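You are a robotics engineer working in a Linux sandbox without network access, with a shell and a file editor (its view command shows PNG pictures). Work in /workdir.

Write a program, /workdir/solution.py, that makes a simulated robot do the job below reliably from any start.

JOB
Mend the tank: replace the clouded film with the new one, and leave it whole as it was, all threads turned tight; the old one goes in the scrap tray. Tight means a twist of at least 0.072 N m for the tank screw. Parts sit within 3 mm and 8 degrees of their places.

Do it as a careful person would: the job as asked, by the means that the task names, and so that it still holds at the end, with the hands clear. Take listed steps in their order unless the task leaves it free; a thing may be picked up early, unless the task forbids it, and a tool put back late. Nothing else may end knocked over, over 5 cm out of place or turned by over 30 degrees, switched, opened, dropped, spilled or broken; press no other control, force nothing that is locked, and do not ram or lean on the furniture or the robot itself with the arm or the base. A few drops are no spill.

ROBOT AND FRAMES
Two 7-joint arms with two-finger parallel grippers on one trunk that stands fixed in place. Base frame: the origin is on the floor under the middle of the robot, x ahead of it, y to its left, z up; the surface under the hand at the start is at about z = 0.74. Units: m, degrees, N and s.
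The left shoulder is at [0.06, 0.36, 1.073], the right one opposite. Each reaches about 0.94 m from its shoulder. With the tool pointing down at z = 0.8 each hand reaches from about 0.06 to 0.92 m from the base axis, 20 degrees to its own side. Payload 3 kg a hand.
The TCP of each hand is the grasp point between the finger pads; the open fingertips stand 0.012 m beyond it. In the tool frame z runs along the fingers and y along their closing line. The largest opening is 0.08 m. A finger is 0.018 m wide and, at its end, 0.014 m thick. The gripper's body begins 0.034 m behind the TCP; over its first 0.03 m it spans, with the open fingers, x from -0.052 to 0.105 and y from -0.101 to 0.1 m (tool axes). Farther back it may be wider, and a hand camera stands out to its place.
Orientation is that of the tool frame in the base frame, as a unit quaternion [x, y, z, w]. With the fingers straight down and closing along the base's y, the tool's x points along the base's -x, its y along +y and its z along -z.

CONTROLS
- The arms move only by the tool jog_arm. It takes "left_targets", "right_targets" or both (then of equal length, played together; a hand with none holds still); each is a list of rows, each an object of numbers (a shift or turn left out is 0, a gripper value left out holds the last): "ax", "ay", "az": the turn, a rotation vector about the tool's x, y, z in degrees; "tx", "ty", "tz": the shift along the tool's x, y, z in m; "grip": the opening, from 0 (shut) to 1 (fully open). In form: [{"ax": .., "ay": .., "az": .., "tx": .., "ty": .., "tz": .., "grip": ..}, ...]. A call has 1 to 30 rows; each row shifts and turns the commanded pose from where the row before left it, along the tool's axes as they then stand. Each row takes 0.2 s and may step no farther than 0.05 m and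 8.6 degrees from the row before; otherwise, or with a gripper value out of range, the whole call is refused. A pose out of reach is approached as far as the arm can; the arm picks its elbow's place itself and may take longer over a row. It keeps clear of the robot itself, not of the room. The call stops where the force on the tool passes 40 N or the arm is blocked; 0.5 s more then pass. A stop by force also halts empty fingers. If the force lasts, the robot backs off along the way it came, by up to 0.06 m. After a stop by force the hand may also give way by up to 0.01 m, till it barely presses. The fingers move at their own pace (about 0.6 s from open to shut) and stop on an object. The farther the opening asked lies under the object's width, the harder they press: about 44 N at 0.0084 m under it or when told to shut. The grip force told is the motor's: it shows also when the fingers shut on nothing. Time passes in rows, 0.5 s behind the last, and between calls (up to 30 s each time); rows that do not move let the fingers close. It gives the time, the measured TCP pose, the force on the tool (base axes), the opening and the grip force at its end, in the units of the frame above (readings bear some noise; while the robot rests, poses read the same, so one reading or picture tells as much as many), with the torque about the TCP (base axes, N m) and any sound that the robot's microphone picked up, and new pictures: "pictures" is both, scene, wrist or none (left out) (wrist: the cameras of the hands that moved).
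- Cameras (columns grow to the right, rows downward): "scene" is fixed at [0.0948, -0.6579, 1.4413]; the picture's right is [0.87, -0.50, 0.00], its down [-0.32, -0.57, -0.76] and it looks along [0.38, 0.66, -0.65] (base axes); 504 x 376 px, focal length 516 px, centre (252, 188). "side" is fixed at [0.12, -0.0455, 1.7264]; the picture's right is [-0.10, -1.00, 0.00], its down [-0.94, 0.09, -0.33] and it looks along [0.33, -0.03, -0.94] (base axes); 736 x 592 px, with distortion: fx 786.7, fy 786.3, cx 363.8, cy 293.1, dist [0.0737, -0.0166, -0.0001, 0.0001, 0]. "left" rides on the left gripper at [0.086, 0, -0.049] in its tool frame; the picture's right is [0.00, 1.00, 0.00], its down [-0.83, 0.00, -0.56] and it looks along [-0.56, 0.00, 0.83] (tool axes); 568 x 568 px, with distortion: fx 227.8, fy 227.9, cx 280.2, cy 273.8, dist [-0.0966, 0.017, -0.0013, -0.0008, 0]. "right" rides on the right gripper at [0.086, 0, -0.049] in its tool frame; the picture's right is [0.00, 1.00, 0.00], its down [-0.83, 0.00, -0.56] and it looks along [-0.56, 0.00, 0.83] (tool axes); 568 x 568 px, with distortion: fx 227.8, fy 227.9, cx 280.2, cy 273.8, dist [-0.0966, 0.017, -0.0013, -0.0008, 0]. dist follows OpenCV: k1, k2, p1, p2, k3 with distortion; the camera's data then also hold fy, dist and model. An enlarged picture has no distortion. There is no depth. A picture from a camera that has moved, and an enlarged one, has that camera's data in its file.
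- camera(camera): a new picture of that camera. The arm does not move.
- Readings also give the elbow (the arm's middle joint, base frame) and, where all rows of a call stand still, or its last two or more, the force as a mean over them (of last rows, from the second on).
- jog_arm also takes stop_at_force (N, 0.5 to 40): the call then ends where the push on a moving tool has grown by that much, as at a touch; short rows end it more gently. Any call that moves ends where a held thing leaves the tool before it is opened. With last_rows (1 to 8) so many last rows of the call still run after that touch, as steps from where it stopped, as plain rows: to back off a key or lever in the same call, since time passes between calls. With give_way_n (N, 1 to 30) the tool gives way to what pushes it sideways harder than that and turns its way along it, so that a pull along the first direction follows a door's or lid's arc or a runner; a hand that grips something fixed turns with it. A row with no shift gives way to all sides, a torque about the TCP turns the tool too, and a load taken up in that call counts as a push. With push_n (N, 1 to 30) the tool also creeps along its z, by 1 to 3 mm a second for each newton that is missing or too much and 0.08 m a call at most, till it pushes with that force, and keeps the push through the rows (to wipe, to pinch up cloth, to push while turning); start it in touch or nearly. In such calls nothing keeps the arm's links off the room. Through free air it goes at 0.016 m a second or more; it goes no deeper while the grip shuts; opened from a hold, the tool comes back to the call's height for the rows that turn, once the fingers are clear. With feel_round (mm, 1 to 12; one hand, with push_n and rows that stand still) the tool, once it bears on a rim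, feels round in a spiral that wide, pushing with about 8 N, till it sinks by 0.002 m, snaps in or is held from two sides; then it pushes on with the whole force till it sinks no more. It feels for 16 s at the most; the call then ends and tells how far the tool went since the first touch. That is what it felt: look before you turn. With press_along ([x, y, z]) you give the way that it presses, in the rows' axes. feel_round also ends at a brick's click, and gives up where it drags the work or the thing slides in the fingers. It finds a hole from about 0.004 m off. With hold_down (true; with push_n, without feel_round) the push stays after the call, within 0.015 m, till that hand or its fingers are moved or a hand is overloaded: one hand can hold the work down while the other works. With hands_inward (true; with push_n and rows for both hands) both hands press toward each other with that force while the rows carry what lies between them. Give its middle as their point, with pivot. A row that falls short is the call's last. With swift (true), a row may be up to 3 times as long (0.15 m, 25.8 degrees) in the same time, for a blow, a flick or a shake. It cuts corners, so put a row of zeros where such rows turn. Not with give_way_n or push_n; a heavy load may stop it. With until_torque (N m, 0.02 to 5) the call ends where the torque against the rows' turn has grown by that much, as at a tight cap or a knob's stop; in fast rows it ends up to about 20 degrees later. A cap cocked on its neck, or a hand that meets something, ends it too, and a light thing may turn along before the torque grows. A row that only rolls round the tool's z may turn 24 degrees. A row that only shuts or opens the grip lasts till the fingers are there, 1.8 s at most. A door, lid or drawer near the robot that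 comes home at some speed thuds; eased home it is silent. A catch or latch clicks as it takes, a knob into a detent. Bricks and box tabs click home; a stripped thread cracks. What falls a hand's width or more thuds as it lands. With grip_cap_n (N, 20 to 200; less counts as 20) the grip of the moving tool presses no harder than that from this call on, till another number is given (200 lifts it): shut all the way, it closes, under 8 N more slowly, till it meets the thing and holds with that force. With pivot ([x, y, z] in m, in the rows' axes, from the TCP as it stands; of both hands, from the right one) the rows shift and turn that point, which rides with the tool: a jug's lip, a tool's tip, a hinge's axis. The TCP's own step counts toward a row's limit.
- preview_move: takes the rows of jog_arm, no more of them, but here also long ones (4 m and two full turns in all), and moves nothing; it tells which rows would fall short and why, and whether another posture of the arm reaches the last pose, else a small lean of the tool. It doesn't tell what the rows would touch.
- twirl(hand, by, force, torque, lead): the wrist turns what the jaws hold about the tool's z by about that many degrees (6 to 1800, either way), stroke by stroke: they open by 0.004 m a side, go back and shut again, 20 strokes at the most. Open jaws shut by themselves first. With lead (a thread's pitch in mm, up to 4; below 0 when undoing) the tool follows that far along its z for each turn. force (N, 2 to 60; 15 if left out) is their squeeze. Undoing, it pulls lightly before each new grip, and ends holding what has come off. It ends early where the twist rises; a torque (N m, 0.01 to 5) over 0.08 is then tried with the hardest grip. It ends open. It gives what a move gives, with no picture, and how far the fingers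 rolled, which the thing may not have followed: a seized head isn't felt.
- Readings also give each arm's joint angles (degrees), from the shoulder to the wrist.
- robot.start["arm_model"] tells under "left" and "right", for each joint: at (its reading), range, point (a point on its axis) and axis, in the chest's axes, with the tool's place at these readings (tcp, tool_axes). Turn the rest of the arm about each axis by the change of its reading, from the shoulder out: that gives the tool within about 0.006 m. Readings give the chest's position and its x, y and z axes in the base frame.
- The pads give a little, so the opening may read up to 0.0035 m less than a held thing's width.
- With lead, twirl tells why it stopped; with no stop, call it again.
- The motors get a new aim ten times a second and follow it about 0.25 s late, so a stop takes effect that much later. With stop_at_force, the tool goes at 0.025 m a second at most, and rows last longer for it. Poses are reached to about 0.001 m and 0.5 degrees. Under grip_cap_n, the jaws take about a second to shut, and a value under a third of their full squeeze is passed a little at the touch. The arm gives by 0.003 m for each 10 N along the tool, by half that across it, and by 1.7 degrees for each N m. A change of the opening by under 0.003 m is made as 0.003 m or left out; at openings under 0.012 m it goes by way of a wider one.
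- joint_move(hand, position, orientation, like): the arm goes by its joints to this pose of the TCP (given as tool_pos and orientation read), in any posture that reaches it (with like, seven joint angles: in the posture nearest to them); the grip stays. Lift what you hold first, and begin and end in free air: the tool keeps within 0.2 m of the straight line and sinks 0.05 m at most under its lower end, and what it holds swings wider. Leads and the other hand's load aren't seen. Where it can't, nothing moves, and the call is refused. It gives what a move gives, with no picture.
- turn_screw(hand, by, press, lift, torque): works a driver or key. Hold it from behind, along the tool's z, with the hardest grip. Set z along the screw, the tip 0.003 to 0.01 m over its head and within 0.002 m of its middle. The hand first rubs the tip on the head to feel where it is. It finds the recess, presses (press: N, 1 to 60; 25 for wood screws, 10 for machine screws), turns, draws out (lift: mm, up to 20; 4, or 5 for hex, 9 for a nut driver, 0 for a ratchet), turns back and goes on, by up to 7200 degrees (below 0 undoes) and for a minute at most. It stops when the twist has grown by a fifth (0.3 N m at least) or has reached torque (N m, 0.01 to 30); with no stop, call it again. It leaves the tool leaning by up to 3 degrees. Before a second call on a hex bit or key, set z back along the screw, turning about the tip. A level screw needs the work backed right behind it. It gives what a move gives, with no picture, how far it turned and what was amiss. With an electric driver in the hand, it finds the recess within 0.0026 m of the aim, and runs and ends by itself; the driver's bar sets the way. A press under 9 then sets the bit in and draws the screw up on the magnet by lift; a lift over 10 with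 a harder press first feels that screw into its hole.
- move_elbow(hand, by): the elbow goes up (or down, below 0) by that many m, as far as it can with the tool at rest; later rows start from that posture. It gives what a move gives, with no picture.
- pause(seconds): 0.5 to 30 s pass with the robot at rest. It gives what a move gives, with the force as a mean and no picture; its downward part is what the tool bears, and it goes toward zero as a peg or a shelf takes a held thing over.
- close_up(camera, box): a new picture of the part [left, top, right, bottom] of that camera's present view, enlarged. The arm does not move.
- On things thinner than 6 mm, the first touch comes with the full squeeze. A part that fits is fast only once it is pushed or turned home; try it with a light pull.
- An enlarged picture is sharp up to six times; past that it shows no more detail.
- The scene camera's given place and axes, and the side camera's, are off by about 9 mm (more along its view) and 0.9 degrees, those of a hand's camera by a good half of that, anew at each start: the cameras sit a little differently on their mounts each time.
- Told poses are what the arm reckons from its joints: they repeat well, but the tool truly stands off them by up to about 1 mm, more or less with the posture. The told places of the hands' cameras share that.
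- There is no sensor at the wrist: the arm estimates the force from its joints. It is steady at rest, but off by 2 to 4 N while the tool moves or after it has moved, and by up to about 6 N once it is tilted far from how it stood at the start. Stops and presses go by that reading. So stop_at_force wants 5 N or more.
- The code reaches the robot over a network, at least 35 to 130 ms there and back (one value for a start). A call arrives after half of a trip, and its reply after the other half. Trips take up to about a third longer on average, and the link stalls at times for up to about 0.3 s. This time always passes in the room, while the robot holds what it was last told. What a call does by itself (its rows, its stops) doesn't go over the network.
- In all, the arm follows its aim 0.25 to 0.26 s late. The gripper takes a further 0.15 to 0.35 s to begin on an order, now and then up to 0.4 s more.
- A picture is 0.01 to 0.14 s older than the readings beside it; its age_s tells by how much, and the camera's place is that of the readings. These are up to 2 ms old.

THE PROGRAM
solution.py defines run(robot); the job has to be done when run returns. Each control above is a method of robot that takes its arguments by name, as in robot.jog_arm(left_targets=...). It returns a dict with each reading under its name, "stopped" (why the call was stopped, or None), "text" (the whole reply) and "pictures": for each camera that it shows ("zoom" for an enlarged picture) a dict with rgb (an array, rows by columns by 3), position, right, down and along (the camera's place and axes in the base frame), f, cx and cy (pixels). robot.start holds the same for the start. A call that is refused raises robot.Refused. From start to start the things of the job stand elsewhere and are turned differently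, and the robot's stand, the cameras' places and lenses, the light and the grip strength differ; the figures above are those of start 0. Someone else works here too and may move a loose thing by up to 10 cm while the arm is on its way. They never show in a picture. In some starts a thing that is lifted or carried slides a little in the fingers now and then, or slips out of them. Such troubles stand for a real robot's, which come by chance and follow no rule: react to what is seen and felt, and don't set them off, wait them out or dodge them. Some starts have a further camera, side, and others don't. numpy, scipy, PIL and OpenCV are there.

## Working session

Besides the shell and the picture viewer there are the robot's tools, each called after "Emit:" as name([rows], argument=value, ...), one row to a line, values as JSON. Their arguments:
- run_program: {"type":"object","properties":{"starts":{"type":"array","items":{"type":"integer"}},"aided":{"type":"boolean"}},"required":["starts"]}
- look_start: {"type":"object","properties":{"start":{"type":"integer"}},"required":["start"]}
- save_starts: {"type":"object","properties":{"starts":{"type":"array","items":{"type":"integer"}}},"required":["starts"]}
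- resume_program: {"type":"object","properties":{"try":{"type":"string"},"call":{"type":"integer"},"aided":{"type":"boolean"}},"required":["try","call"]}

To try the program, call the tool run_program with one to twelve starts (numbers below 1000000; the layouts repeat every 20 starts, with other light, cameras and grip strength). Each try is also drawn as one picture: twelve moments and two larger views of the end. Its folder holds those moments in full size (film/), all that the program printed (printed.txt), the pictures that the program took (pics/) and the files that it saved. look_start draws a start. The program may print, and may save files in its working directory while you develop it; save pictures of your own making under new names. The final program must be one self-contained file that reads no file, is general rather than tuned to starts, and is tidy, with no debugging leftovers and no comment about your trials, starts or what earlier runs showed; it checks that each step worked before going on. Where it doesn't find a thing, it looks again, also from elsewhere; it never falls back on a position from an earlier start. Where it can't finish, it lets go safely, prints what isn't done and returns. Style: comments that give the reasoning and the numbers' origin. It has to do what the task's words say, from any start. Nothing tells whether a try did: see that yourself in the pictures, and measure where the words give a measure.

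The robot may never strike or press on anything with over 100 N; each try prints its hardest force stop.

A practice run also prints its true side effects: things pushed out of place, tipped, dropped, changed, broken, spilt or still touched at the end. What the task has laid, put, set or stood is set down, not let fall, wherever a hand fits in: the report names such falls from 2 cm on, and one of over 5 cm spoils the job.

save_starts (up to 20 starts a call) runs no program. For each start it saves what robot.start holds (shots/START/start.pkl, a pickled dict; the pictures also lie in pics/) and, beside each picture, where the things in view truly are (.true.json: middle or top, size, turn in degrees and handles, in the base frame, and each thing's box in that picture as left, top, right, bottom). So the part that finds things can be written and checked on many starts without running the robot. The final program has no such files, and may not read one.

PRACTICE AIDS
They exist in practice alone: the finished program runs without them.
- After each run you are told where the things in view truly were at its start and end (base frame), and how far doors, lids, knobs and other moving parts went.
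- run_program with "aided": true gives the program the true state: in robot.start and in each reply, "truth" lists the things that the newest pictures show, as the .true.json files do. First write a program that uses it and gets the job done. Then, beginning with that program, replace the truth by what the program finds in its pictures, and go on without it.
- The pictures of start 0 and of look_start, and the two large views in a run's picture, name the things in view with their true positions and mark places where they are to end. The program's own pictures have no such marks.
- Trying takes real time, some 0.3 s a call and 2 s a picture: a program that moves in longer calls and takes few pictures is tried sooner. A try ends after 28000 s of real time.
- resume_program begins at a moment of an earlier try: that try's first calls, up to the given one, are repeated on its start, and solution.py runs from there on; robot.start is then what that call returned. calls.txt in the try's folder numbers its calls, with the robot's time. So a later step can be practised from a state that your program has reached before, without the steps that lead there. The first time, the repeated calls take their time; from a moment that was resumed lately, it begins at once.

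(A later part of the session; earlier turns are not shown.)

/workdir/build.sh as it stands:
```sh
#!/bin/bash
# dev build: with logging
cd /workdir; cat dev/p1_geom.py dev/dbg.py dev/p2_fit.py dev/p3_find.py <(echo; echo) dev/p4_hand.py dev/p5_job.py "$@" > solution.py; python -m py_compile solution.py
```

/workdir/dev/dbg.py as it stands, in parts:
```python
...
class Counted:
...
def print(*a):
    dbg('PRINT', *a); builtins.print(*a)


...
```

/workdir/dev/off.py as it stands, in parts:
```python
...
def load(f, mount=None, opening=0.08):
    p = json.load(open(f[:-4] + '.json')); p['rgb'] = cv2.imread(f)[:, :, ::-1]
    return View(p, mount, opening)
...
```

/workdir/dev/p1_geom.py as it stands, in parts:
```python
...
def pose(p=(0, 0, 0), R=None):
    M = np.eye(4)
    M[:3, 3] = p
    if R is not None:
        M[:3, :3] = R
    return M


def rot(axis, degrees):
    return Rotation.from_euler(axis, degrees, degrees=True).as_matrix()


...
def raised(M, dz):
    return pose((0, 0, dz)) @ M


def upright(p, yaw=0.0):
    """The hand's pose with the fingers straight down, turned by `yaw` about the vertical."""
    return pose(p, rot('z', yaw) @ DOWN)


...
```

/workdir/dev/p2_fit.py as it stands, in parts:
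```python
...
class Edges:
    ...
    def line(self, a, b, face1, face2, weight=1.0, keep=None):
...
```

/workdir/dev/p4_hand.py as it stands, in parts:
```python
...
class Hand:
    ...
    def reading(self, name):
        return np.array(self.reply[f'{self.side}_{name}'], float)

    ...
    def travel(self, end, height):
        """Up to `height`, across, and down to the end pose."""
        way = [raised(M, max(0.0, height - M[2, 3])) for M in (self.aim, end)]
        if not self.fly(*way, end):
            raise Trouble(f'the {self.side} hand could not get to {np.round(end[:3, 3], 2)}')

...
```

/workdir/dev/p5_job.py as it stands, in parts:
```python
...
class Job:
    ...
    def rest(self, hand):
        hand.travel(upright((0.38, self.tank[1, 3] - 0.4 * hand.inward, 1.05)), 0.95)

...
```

View /workdir/v/a.png

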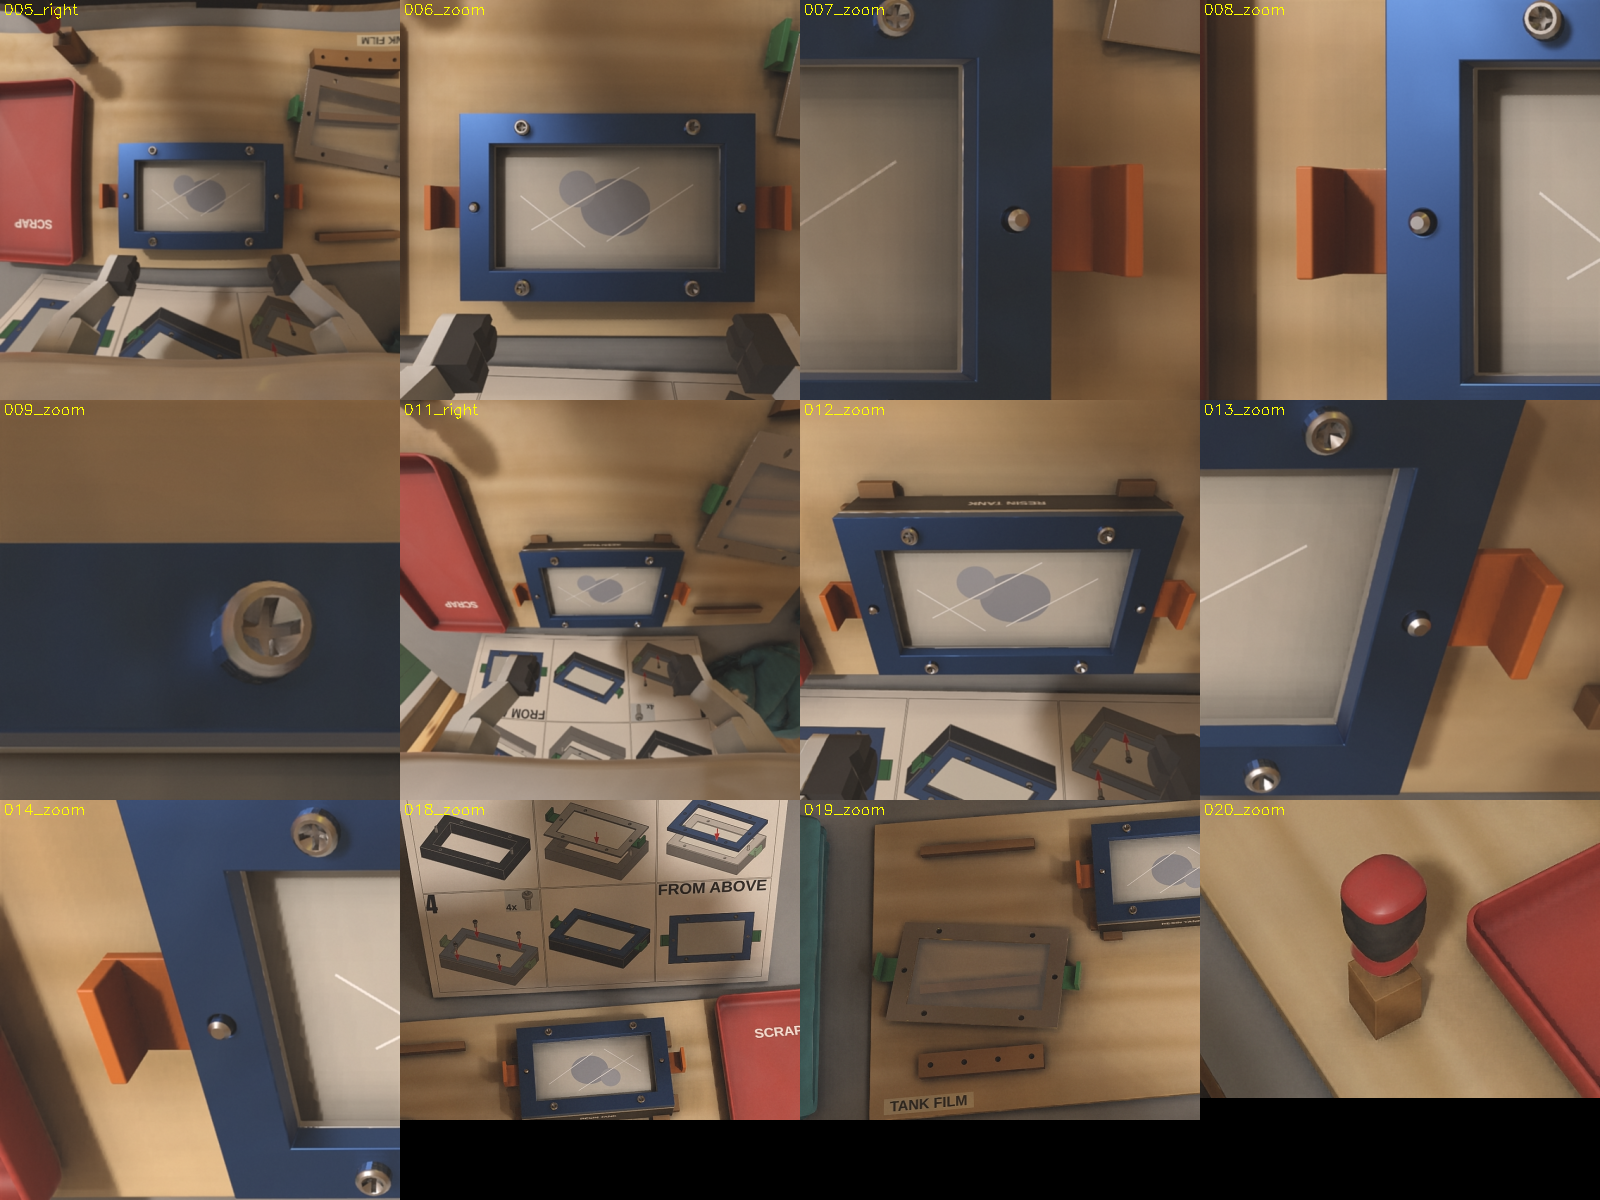

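```bash
cd /workdir; cat > /tmp/l.py <<'E'
import json,glob,numpy as np
for s in range(20):
    T={}
    for f in glob.glob(f'shots/{s}/pics/*.true.json'):
        for t in json.load(open(f))['things']:
            if 'centre' in t: T[t['name']]=t
    b=T['resin tank body']; c=np.array(b['centre'])
    def rel(n):
        t=T.get(n); 
        return '--' if t is None else '%6.3f %6.3f y%4.0f t%2d'%(*(np.array(t['centre'])-c)[:2],t.get('yaw',0),t.get('tilt',0))
    print(s, c[:2], b['yaw'], '| film',rel('film'),'| tray',rel('scrap tray'),'| drv',rel('stubby screwdriver'),'| leaf',rel('resin tank leaflet'), 'Rleft %.2f az %.0f'%(np.hypot(c[0]-.06,c[1]+.1+.36), np.degrees(np.arctan2(c[1]-.1+.36,c[0]-.06))))
E
python /tmp/l.py; grep -h preview runs/*/calls.txt | head -3; cat dev/mkstate.py; cat dev/x3.py
```

```text
0 [ 0.53  -0.075] -90.0 | film -0.092  0.215 y  82 t 7 | tray -0.030 -0.230 y -90 t 0 | drv -0.195 -0.167 y  95 t83 | leaf  0.217 -0.022 y -92 t 0 Rleft 0.61 az 21
1 [0.63  0.025] -90.0 | film -0.083  0.203 y-109 t 5 | tray -0.030 -0.230 y -90 t 0 | drv -0.195 -0.167 y  95 t83 | leaf -- Rleft 0.75 az 27
2 [0.53  0.125] -90.0 | film -0.109  0.227 y 176 t 1 | tray -0.030 -0.230 y -90 t 0 | drv -0.195 -0.167 y  95 t83 | leaf  0.217 -0.075 y -91 t 0 Rleft 0.75 az 39
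3 [ 0.53  -0.075] -90.0 | film -0.033  0.189 y-177 t 0 | tray -0.030 -0.230 y -90 t 0 | drv -0.195 -0.167 y  95 t83 | leaf  0.225  0.008 y -91 t 0 Rleft 0.61 az 21
4 [ 0.58  -0.025] -90.0 | film -0.101  0.232 y-123 t 1 | tray -0.030 -0.230 y -90 t 0 | drv -0.195 -0.167 y  95 t83 | leaf  0.221 -0.020 y -92 t 0 Rleft 0.68 az 24
5 [0.53  0.025] -90.0 | film -0.017  0.229 y-148 t 0 | tray -0.030 -0.230 y -90 t 0 | drv -0.195 -0.167 y  95 t83 | leaf  0.220 -0.038 y -89 t 0 Rleft 0.68 az 31
6 [ 0.53  -0.075] -90.0 | film  0.012  0.227 y  78 t 5 | tray -0.030 -0.230 y -90 t 0 | drv -0.195 -0.167 y  95 t83 | leaf  0.218  0.026 y -93 t 0 Rleft 0.61 az 21
7 [0.53  0.125] -90.0 | film -0.074  0.199 y-179 t 4 | tray -0.030 -0.230 y -90 t 0 | drv -0.195 -0.167 y  95 t83 | leaf  0.225  0.018 y -92 t 0 Rleft 0.75 az 39
8 [0.63  0.025] -90.0 | film -0.080  0.284 y  -1 t 4 | tray -0.030 -0.230 y -90 t 0 | drv -0.195 -0.167 y  95 t83 | leaf  0.232  0.013 y -89 t 0 Rleft 0.75 az 27
9 [0.63  0.125] -90.0 | film -0.123  0.194 y  76 t 1 | tray -0.030 -0.230 y -90 t 0 | drv -0.195 -0.167 y  95 t83 | leaf  0.227 -0.021 y -95 t 0 Rleft 0.82 az 34
10 [0.53  0.125] -90.0 | film -0.017  0.261 y-170 t 0 | tray -0.030 -0.230 y -90 t 0 | drv -0.195 -0.167 y  95 t83 | leaf  0.224 -0.013 y -89 t 0 Rleft 0.75 az 39
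11 [0.53  0.075] -90.0 | film -0.088  0.231 y  56 t 5 | tray -0.030 -0.230 y -90 t 0 | drv -0.195 -0.167 y  95 t83 | leaf  0.226  0.020 y -95 t 0 Rleft 0.71 az 35
12 [0.58  0.125] -90.0 | film -0.029  0.248 y -15 t 0 | tray -0.030 -0.230 y -90 t 0 | drv -0.195 -0.167 y  95 t83 | leaf  0.233  0.001 y -87 t 0 Rleft 0.78 az 37
13 [0.58  0.125] -90.0 | film -0.054  0.233 y-167 t 0 | tray -0.030 -0.230 y -90 t 0 | drv -0.195 -0.167 y  95 t83 | leaf  0.228 -0.083 y -91 t 0 Rleft 0.78 az 37
14 [0.63  0.025] -90.0 | film -0.102  0.200 y  14 t 1 | tray -0.030 -0.230 y -90 t 0 | drv -0.195 -0.167 y  95 t83 | leaf  0.215 -0.013 y -88 t 0 Rleft 0.75 az 27
15 [ 0.53  -0.025] -90.0 | film -0.010  0.195 y -92 t 5 | tray -0.030 -0.230 y -90 t 0 | drv -0.195 -0.167 y  95 t83 | leaf  0.218  0.024 y -88 t 0 Rleft 0.64 az 27
16 [ 0.58  -0.075] -90.0 | film -0.089  0.209 y -44 t 5 | tray -0.030 -0.230 y -90 t 0 | drv -0.195 -0.167 y  95 t83 | leaf  0.226 -0.008 y -94 t 0 Rleft 0.65 az 20
17 [ 0.53  -0.025] -90.0 | film -0.051  0.223 y -93 t 5 | tray -0.030 -0.230 y -90 t 0 | drv -0.195 -0.167 y  95 t83 | leaf  0.232  0.008 y -91 t 0 Rleft 0.64 az 27
18 [0.53  0.025] -90.0 | film  0.019  0.199 y 107 t 5 | tray -0.030 -0.230 y -90 t 0 | drv -0.195 -0.167 y  95 t83 | leaf  0.229  0.016 y -92 t 0 Rleft 0.68 az 31
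19 [0.53  0.025] -90.0 | film -0.079  0.177 y 173 t 4 | tray -0.030 -0.230 y -90 t 0 | drv -0.195 -0.167 y  95 t83 | leaf  0.228 -0.040 y -90 t 0 Rleft 0.68 az 31
163 430.3 s preview_move
# states of earlier tries, as literals, keyed by the left hand's told position at that call
exec(open('/workdir/dev/off.py').read())
out = []
for run in sys.argv[1:]:
    st = pickle.load(open(run if run.endswith('.pkl') else run + '/state.pkl', 'rb'))
    if run.startswith('runs/011'):
        D = fits(run); ms = []
        for ds in (D[6:12], D[:6]):
            F = [fit_edges([d['view']], frame_edges(), d['found'], 2.5 * MM, (2 * MM, 1))[0] for d in ds]
            ms.append(calibrate([d['view'] for d in ds], F)[0])
        st['mounts'] = tuple(ms); st['ring'] = level(st['ring']); st['ring'][2, 3] = 0.786; st['tank'] = raised(st['ring'], -0.011)
    out.append(st); print('#', run, 'call', st['call'])
print('from numpy import array, float64')
np.set_printoptions(precision=7)
print('STATES =', repr(out).replace('np.float64', 'float64'))
print('''
def resumed(robot):
    robot = Counted(robot); job = Job(robot)
    st = min(STATES, key=lambda s: np.linalg.norm(s['aims'][0][:3, 3] - robot.start['left_tool_pos']) + np.linalg.norm(s['aims'][1][:3, 3] - robot.start['right_tool_pos']))
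    for k, v in st.items():
        if k not in ('mounts', 'aims', 'call', 'lens'): setattr(job, k, v)
    job.left.mount, job.right.mount = st['mounts']; job.left.aim, job.right.aim = st['aims']; _N['call'] = st['call']
    return job
''')
def run(robot):
    job = resumed(robot)
    try:
        job.left.view(); job.right.view()
        for step in (job.park_ring, job.scrap_old_film, job.fit_new_film, job.refit_ring, job.start_screws, job.tighten_screws):
            dbg('STEP', step.__name__); save(job, step.__name__); step()
    except Trouble as t:
        print('Not done:', t)
```

```bash
cd /workdir; grep -l preview runs/*/calls.txt; for r in $(grep -l preview runs/*/calls.txt); do d=$(dirname $r); grep -n -A6 preview $d/solution.py | head -20; grep -i -A8 -E "preview|short" $d/printed.txt | head -30;  grep -i -A3 -E "preview|short" $d/log.txt 2>/dev/null| head -20; done; grep -E "^\[1[5-8][0-9] " runs/014_start0/log.txt | grep -E "\]    r " | cut -c1-250
```

```text
runs/012_start0/calls.txt
824:        rows, _ = R.rows(R.line(R.aim, F @ WG)); dbg(robot.preview_move(right_targets=rows)['text'][:400])
825-        R.travel(raised(level(F) @ WG, 25 * MM), 0.8)
826-        F, q = R.see(FILM, F)
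827-        G = level(F) @ WG
828-        R.fly(raised(G, 12 * MM)); R.go(G, step=3 * MM, stop_at_force=8); R.grip(0)
829-        M, q = R.see(FILM, F); held = inv(R.pose) @ M; dbg('HELD', vec(inv(WG @ held)))
830-        for dz in (5, 12, 26):
[154 421]    r 9  at [ 503.6 -275.9  969.7] yaw 0 err [ 0.18  0.11 -0.3  -0.11  0.34  0.34] F [ 0.6  0.3 -0.6] M [-0.1  -0.1   0.13] open 80.0/0 J7 10.3 
[159 427]    r 1  at [ 503.6 -275.8  969.7] yaw 0 err [ 0.12  0.17 -0.21  0.03  0.13  0.13] F [ 0.   1.  -0.8] M [-0.19 -0.19  0.17] open 40.0/0 J7 10.3 
[160 430]    r 14  at [ 532.4 -176.   818.4] yaw -89 err [ 0.2  -0.35 -0.1  -0.16  0.16 -0.05] F [-1.3  1.   1.8] M [-0.18 -0.17  0.22] open 40.0/0 J7 111.7 
[163 432]    r 1  at [ 532.  -176.9  808.2] yaw -90 err [-0.14 -0.17 -0.26  0.32  0.   -0.06] F [0.1 3.1 1.5] M [-0.34 -0.12  0.16] open 40.0/0 J7 111.5 
[164 434]    r 4 {'stop_at_force': 8} at [ 531.9 -176.7  794. ] yaw -90 err [-0.24  0.03 -0.46  0.32  0.   -0.06] F [0.4 2.7 0. ] M [-0.46  0.04  0.38] open 40.0/0 J7 108.2 
[165 435]    r 1  at [ 531.7 -176.6  794.1] yaw -90 err [-0.44  0.13 -0.36 -0.32  0.32 -0.06] F [0.7 2.5 1.2] M [-0.47  0.06  0.25] open 25.4/44 J7 108.8 
[166 437]    r 5  at [ 532.2 -176.1  811.7] yaw -90 err [ 0.06  0.63 -0.25 -0.   -0.   -0.06] F [-0.3  2.1  1.1] M [-0.37 -0.13  0.  ] open 25.4/44 J7 108.8 
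[169 442]    r 16  at [ 599.1 -307.6  810.2] yaw -1 err [ 1.01  0.15 -0.8   0.09 -0.06 -0.47] F [ 0.1  0.4 -0.4] M [-0.05 -0.19  0.11] open 25.4/44 J7 13.6 
[172 445]    r 2  at [ 598.2 -306.7  790.1] yaw 0 err [ 0.44 -0.39 -0.72 -0.19  0.11  0.3 ] F [1.4 2.1 0.6] M [-0.29 -0.07  0.26] open 25.4/44 J7 12.6 
[173 448]    r 11 {'stop_at_force': 8} at [ 598.5 -305.8  772.4] yaw -0 err [ 0.74  0.51  2.08 -0.64  0.11  0.19] F [0.  1.  2.1] M [-0.17 -0.18  0.28] open 25.4/44 J7 13.9 {'stopped': "stopped in row 11 (right hand): the force on the tool changed by
[176 451]    r 1  at [ 598.1 -306.4  772.4] yaw -0 err [-0.4  -0.6   0.    0.57 -0.11  0.  ] F [-0.2  2.7  2.3] M [-0.31 -0.13  0.17] open 40.3/0 J7 13.1 
[177 452]    r 1  at [ 597.4 -306.2  797.2] yaw -0 err [-1.1  -0.4  -0.2   0.57 -0.11  0.  ] F [1.1 2.3 0.4] M [-0.19  0.15  0.1 ] open 40.3/0 J7 12.4 
[180 457]    r 13  at [ 378.2 -477.  1048.4] yaw -0 err [-1.8  -1.35 -1.6   0.57 -0.23  0.  ] F [ 1.8  0.3 -0.5] M [-0.06  0.12  0.  ] open 40.3/0 J7 -20.1 
[181 458]    r 1  at [ 380.8 -476.4 1050.1] yaw 0 err [ 0.8  -0.75  0.1   0.    0.11  0.  ] F [1.6 0.4 2.3] M [-0.11  0.03  0.1 ] open 40.3/0 J7 -19.5 
```

```bash
cd /workdir; cat > dev/x4.py <<'E'
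def run(robot):
    job = Job(Counted(robot)); tr = robot.start['truth']; tr = tr['things'] if isinstance(tr, dict) else tr
    c = np.array([t for t in tr if t['name'] in ('resin tank body', 'blue clamp ring')][0]['centre']); c[2] = 0.83
    job.tank = pose(c, rot('z', 90)); L, R = job.left, job.right
    job.rest(L)
    for name, p, yaw in (('right tab', (0, -0.1, 0), -90), ('left tab', (0, 0.1, 0), 90), ('right tab+', (0, -0.1, 0), 90)):
        job.rest(R)
        G = upright(c + p, yaw)
        rows, _ = R.rows(R.line(R.aim, raised(G, 0.1), step=0.1) + [raised(G, -0.036)])
        out = robot.preview_move(right_targets=rows[:30]); builtins.print(name, {k: v for k, v in out.items() if k not in ('truth',) and not k.startswith(('left_', 'right_', 'chest'))})
        try: R.travel(G, 0.93)
        except Trouble as t: builtins.print(t)
        builtins.print(np.round(R.pose[:3, 3] - G[:3, 3], 4), R.yaw(R.pose), R.reading('joint angles'))
E
./build.sh dev/x4.py
```

```text
(no output)
```

Emit:
run_program(starts=[2,9,12], aided=true)

```text
start 2: the program ran to its end; ended at 26 s after 10 calls; force stops 0; side effects: none; picture: runs/015_start2/film.png
truly, at the start (base frame, m): film middle [0.421, 0.352, 0.766], turned 176.0 degrees; blue clamp ring middle [0.53, 0.125, 0.782], turned -90.0 degrees; tank screw middle [0.483, 0.175, 0.78], turned -90.0 degrees; tank screw middle [0.483, 0.075, 0.78], turned -90.0 degrees; tank screw middle [0.577, 0.175, 0.78], turned -90.0 degrees; tank screw middle [0.577, 0.075, 0.78], turned -90.0 degrees; clouded film middle [0.53, 0.125, 0.783], turned -90.0 degrees; scrap tray top [0.5, -0.105, 0.753], turned 90.0 degrees; resin tank leaflet middle [0.747, 0.05, 0.873], turned -91.0 degrees; scrap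 tray middle [0.5, -0.105, 0.76], turned -90.0 degrees; resin tank body middle [0.53, 0.125, 0.769], turned -90.0 degrees; stubby screwdriver middle [0.335, -0.042, 0.797], turned 95.0 degrees; resin tank parts board middle [0.46, 0.125, 0.759], turned -90.0 degrees
truly, at the end (base frame, m): film middle [0.421, 0.352, 0.766], turned 176.0 degrees; blue clamp ring middle [0.53, 0.125, 0.782], turned -90.0 degrees; tank screw middle [0.483, 0.175, 0.78], turned -90.0 degrees; tank screw middle [0.483, 0.075, 0.78], turned -90.0 degrees; tank screw middle [0.577, 0.175, 0.78], turned -90.0 degrees; tank screw middle [0.577, 0.075, 0.78], turned -90.0 degrees; clouded film middle [0.53, 0.125, 0.783], turned -90.0 degrees; scrap tray top [0.5, -0.105, 0.753], turned 90.0 degrees; resin tank body middle [0.53, 0.125, 0.769], turned -90.0 degrees; resin tank parts board middle [0.46, 0.125, 0.759], turned -90.0 degrees; scrap tray middle [0.5, -0.105, 0.76], turned -90.0 degrees; stubby screwdriver middle [0.335, -0.042, 0.797], turned 95.0 degrees; resin tank leaflet middle [0.747, 0.05, 0.873], turned -91.0 degrees; folded teal t-shirt middle [0.476, 0.641, 0.769], turned -89.0 degrees; folded teal t-shirt middle [0.493, 0.646, 0.749], turned -91.0 degrees
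right tab {'stopped': None, 'text': 'every row is in reach', 'every row is in reach': '', 'pictures': {}}
[0. 0. 0.] -90.16208162922305 [ 65.   33.8 -26.1 113.6  23.8  37.7 113.7]
left tab {'stopped': None, 'text': 'every row is in reach', 'every row is in reach': '', 'pictures': {}}
[ 0. -0. -0.] 90.0 [ 72.1  58.5 -31.1  71.4  31.1  58.1 -53. ]
right tab+ {'stopped': None, 'text': 'every row is in reach', 'every row is in reach': '', 'pictures': {}}
[-0.  0. -0.] 90.16208162922305 [ 162.7  -56.9 -117.3  109.8  -62.6   56.7  -14.2]

start 9: the program ran to its end; ended at 26 s after 12 calls; force stops 0; side effects: none; picture: runs/015_start9/film.png
truly, at the start (base frame, m): film middle [0.507, 0.319, 0.766], turned 76.0 degrees; blue clamp ring middle [0.63, 0.125, 0.782], turned -90.0 degrees; tank screw middle [0.583, 0.175, 0.78], turned -90.0 degrees; tank screw middle [0.583, 0.075, 0.78], turned -90.0 degrees; tank screw middle [0.677, 0.175, 0.78], turned -90.0 degrees; tank screw middle [0.677, 0.075, 0.78], turned -90.0 degrees; clouded film middle [0.63, 0.125, 0.783], turned -90.0 degrees; scrap tray top [0.6, -0.105, 0.753], turned 90.0 degrees; stubby screwdriver middle [0.435, -0.042, 0.797], turned 95.0 degrees; scrap tray middle [0.6, -0.105, 0.76], turned -90.0 degrees; resin tank parts board middle [0.56, 0.125, 0.759], turned -90.0 degrees; resin tank body middle [0.63, 0.125, 0.769], turned -90.0 degrees; folded teal t-shirt middle [0.576, 0.641, 0.769], turned -89.0 degrees; folded teal t-shirt middle [0.593, 0.646, 0.749], turned -91.0 degrees; resin tank leaflet middle [0.857, 0.104, 0.873], turned -95.0 degrees
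truly, at the end (base frame, m): film middle [0.507, 0.319, 0.766], turned 76.0 degrees; blue clamp ring middle [0.63, 0.125, 0.782], turned -90.0 degrees; tank screw middle [0.583, 0.175, 0.78], turned -90.0 degrees; tank screw middle [0.583, 0.075, 0.78], turned -90.0 degrees; tank screw middle [0.677, 0.175, 0.78], turned -90.0 degrees; tank screw middle [0.677, 0.075, 0.78], turned -90.0 degrees; clouded film middle [0.63, 0.125, 0.783], turned -90.0 degrees; scrap tray top [0.6, -0.105, 0.753], turned 90.0 degrees; resin tank body middle [0.63, 0.125, 0.769], turned -90.0 degrees; resin tank parts board middle [0.56, 0.125, 0.759], turned -90.0 degrees; scrap tray middle [0.6, -0.105, 0.76], turned -90.0 degrees; stubby screwdriver middle [0.435, -0.042, 0.797], turned 95.0 degrees; resin tank leaflet middle [0.857, 0.104, 0.873], turned -95.0 degrees; folded teal t-shirt middle [0.576, 0.641, 0.769], turned -89.0 degrees; folded teal t-shirt middle [0.593, 0.646, 0.749], turned -91.0 degrees
right tab {'stopped': None, 'text': 'every row is in reach', 'every row is in reach': '', 'pictures': {}}
[-0.  0. -0.] -89.91895934751852 [ 49.8  43.7 -18.4  93.2  17.5  46.  113.9]
left tab {'stopped': None, 'text': 'right hand would fall short: row 12, 13 (row 12: the arm is stretched; short by 0.014 m and 2.0 degrees; no clear posture reaches the last pose from here; it does with the tool turned by [21.0, -21.0, 0.0] degrees about the base axes)', 'right hand would fall short': 'row 12, 13 (row 12: the arm is stretched; short by 0.014 m and 2.0 degrees; no clear posture reaches the last pose from here; it does with the tool turned by [21.0, -21.0, 0.0] degrees about the base axes)', 'pictures': {}}
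the right hand could not get to [0.63 0.22 0.83]
[-0.01 -0.01  0.1 ] 87.73109949233668 [ 49.6  69.5 -13.9  28.7  13.   82.6 -44.9]
right tab+ {'stopped': None, 'text': 'every row is in reach', 'every row is in reach': '', 'pictures': {}}
[ 0. -0. -0.] 90.16208162922305 [ 40.2  42.2  -7.1  93.7   7.   44.5 -60.3]

start 12: the program ran to its end; ended at 25 s after 10 calls; force stops 0; side effects: none; picture: runs/015_start12/film.png
truly, at the start (base frame, m): film middle [0.551, 0.373, 0.766], turned -15.0 degrees; blue clamp ring middle [0.58, 0.125, 0.782], turned -90.0 degrees; tank screw middle [0.533, 0.175, 0.78], turned -90.0 degrees; tank screw middle [0.533, 0.075, 0.78], turned -90.0 degrees; tank screw middle [0.627, 0.175, 0.78], turned -90.0 degrees; tank screw middle [0.627, 0.075, 0.78], turned -90.0 degrees; clouded film middle [0.58, 0.125, 0.783], turned -90.0 degrees; scrap tray top [0.55, -0.105, 0.753], turned 90.0 degrees; stubby screwdriver middle [0.385, -0.042, 0.797], turned 95.0 degrees; scrap tray middle [0.55, -0.105, 0.76], turned -90.0 degrees; resin tank body middle [0.58, 0.125, 0.769], turned -90.0 degrees; resin tank parts board middle [0.51, 0.125, 0.759], turned -90.0 degrees; folded teal t-shirt middle [0.527, 0.641, 0.769], turned -89.0 degrees; folded teal t-shirt middle [0.544, 0.646, 0.749], turned -91.0 degrees; resin tank leaflet middle [0.813, 0.126, 0.873], turned -87.0 degrees; teal work t-shirt middle [0.849, 0.515, 0.781], its own corners (two of the hem, then the upper outer ends) [[0.893, 0.651, 0.742], [0.867, 0.515, 0.741], [0.772, 0.601, 0.743], [0.928, 0.585, 0.741]], the middle of its top edge [0.84, 0.376, 0.749], 13% lying open
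truly, at the end (base frame, m): film middle [0.551, 0.373, 0.766], turned -15.0 degrees; blue clamp ring middle [0.58, 0.125, 0.782], turned -90.0 degrees; tank screw middle [0.533, 0.175, 0.78], turned -90.0 degrees; tank screw middle [0.533, 0.075, 0.78], turned -90.0 degrees; tank screw middle [0.627, 0.175, 0.78], turned -90.0 degrees; tank screw middle [0.627, 0.075, 0.78], turned -90.0 degrees; clouded film middle [0.58, 0.125, 0.783], turned -90.0 degrees; scrap tray top [0.55, -0.105, 0.753], turned 90.0 degrees; resin tank body middle [0.58, 0.125, 0.769], turned -90.0 degrees; scrap tray middle [0.55, -0.105, 0.76], turned -90.0 degrees; resin tank parts board middle [0.51, 0.125, 0.759], turned -90.0 degrees; stubby screwdriver middle [0.385, -0.042, 0.797], turned 95.0 degrees; resin tank leaflet middle [0.813, 0.126, 0.873], turned -87.0 degrees; folded teal t-shirt middle [0.527, 0.641, 0.769], turned -89.0 degrees; folded teal t-shirt middle [0.544, 0.646, 0.749], turned -91.0 degrees
right tab {'stopped': None, 'text': 'every row is in reach', 'every row is in reach': '', 'pictures': {}}
[ 0.  0. -0.] -90.00017193857624 [ 56.2  38.2 -21.2 104.   20.1  41.6 113.8]
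left tab {'stopped': None, 'text': 'every row is in reach', 'every row is in reach': '', 'pictures': {}}
[ 0. -0.  0.] 89.83786138229311 [ 59.3  64.1 -20.3  55.6  20.5  63.3 -49.3]
right tab+ {'stopped': None, 'text': 'every row is in reach', 'every row is in reach': '', 'pictures': {}}
[ 0. -0. -0.] 89.67566480574283 [ 65.8  41.4 -32.  103.4  29.9  44.  -71.6]
```

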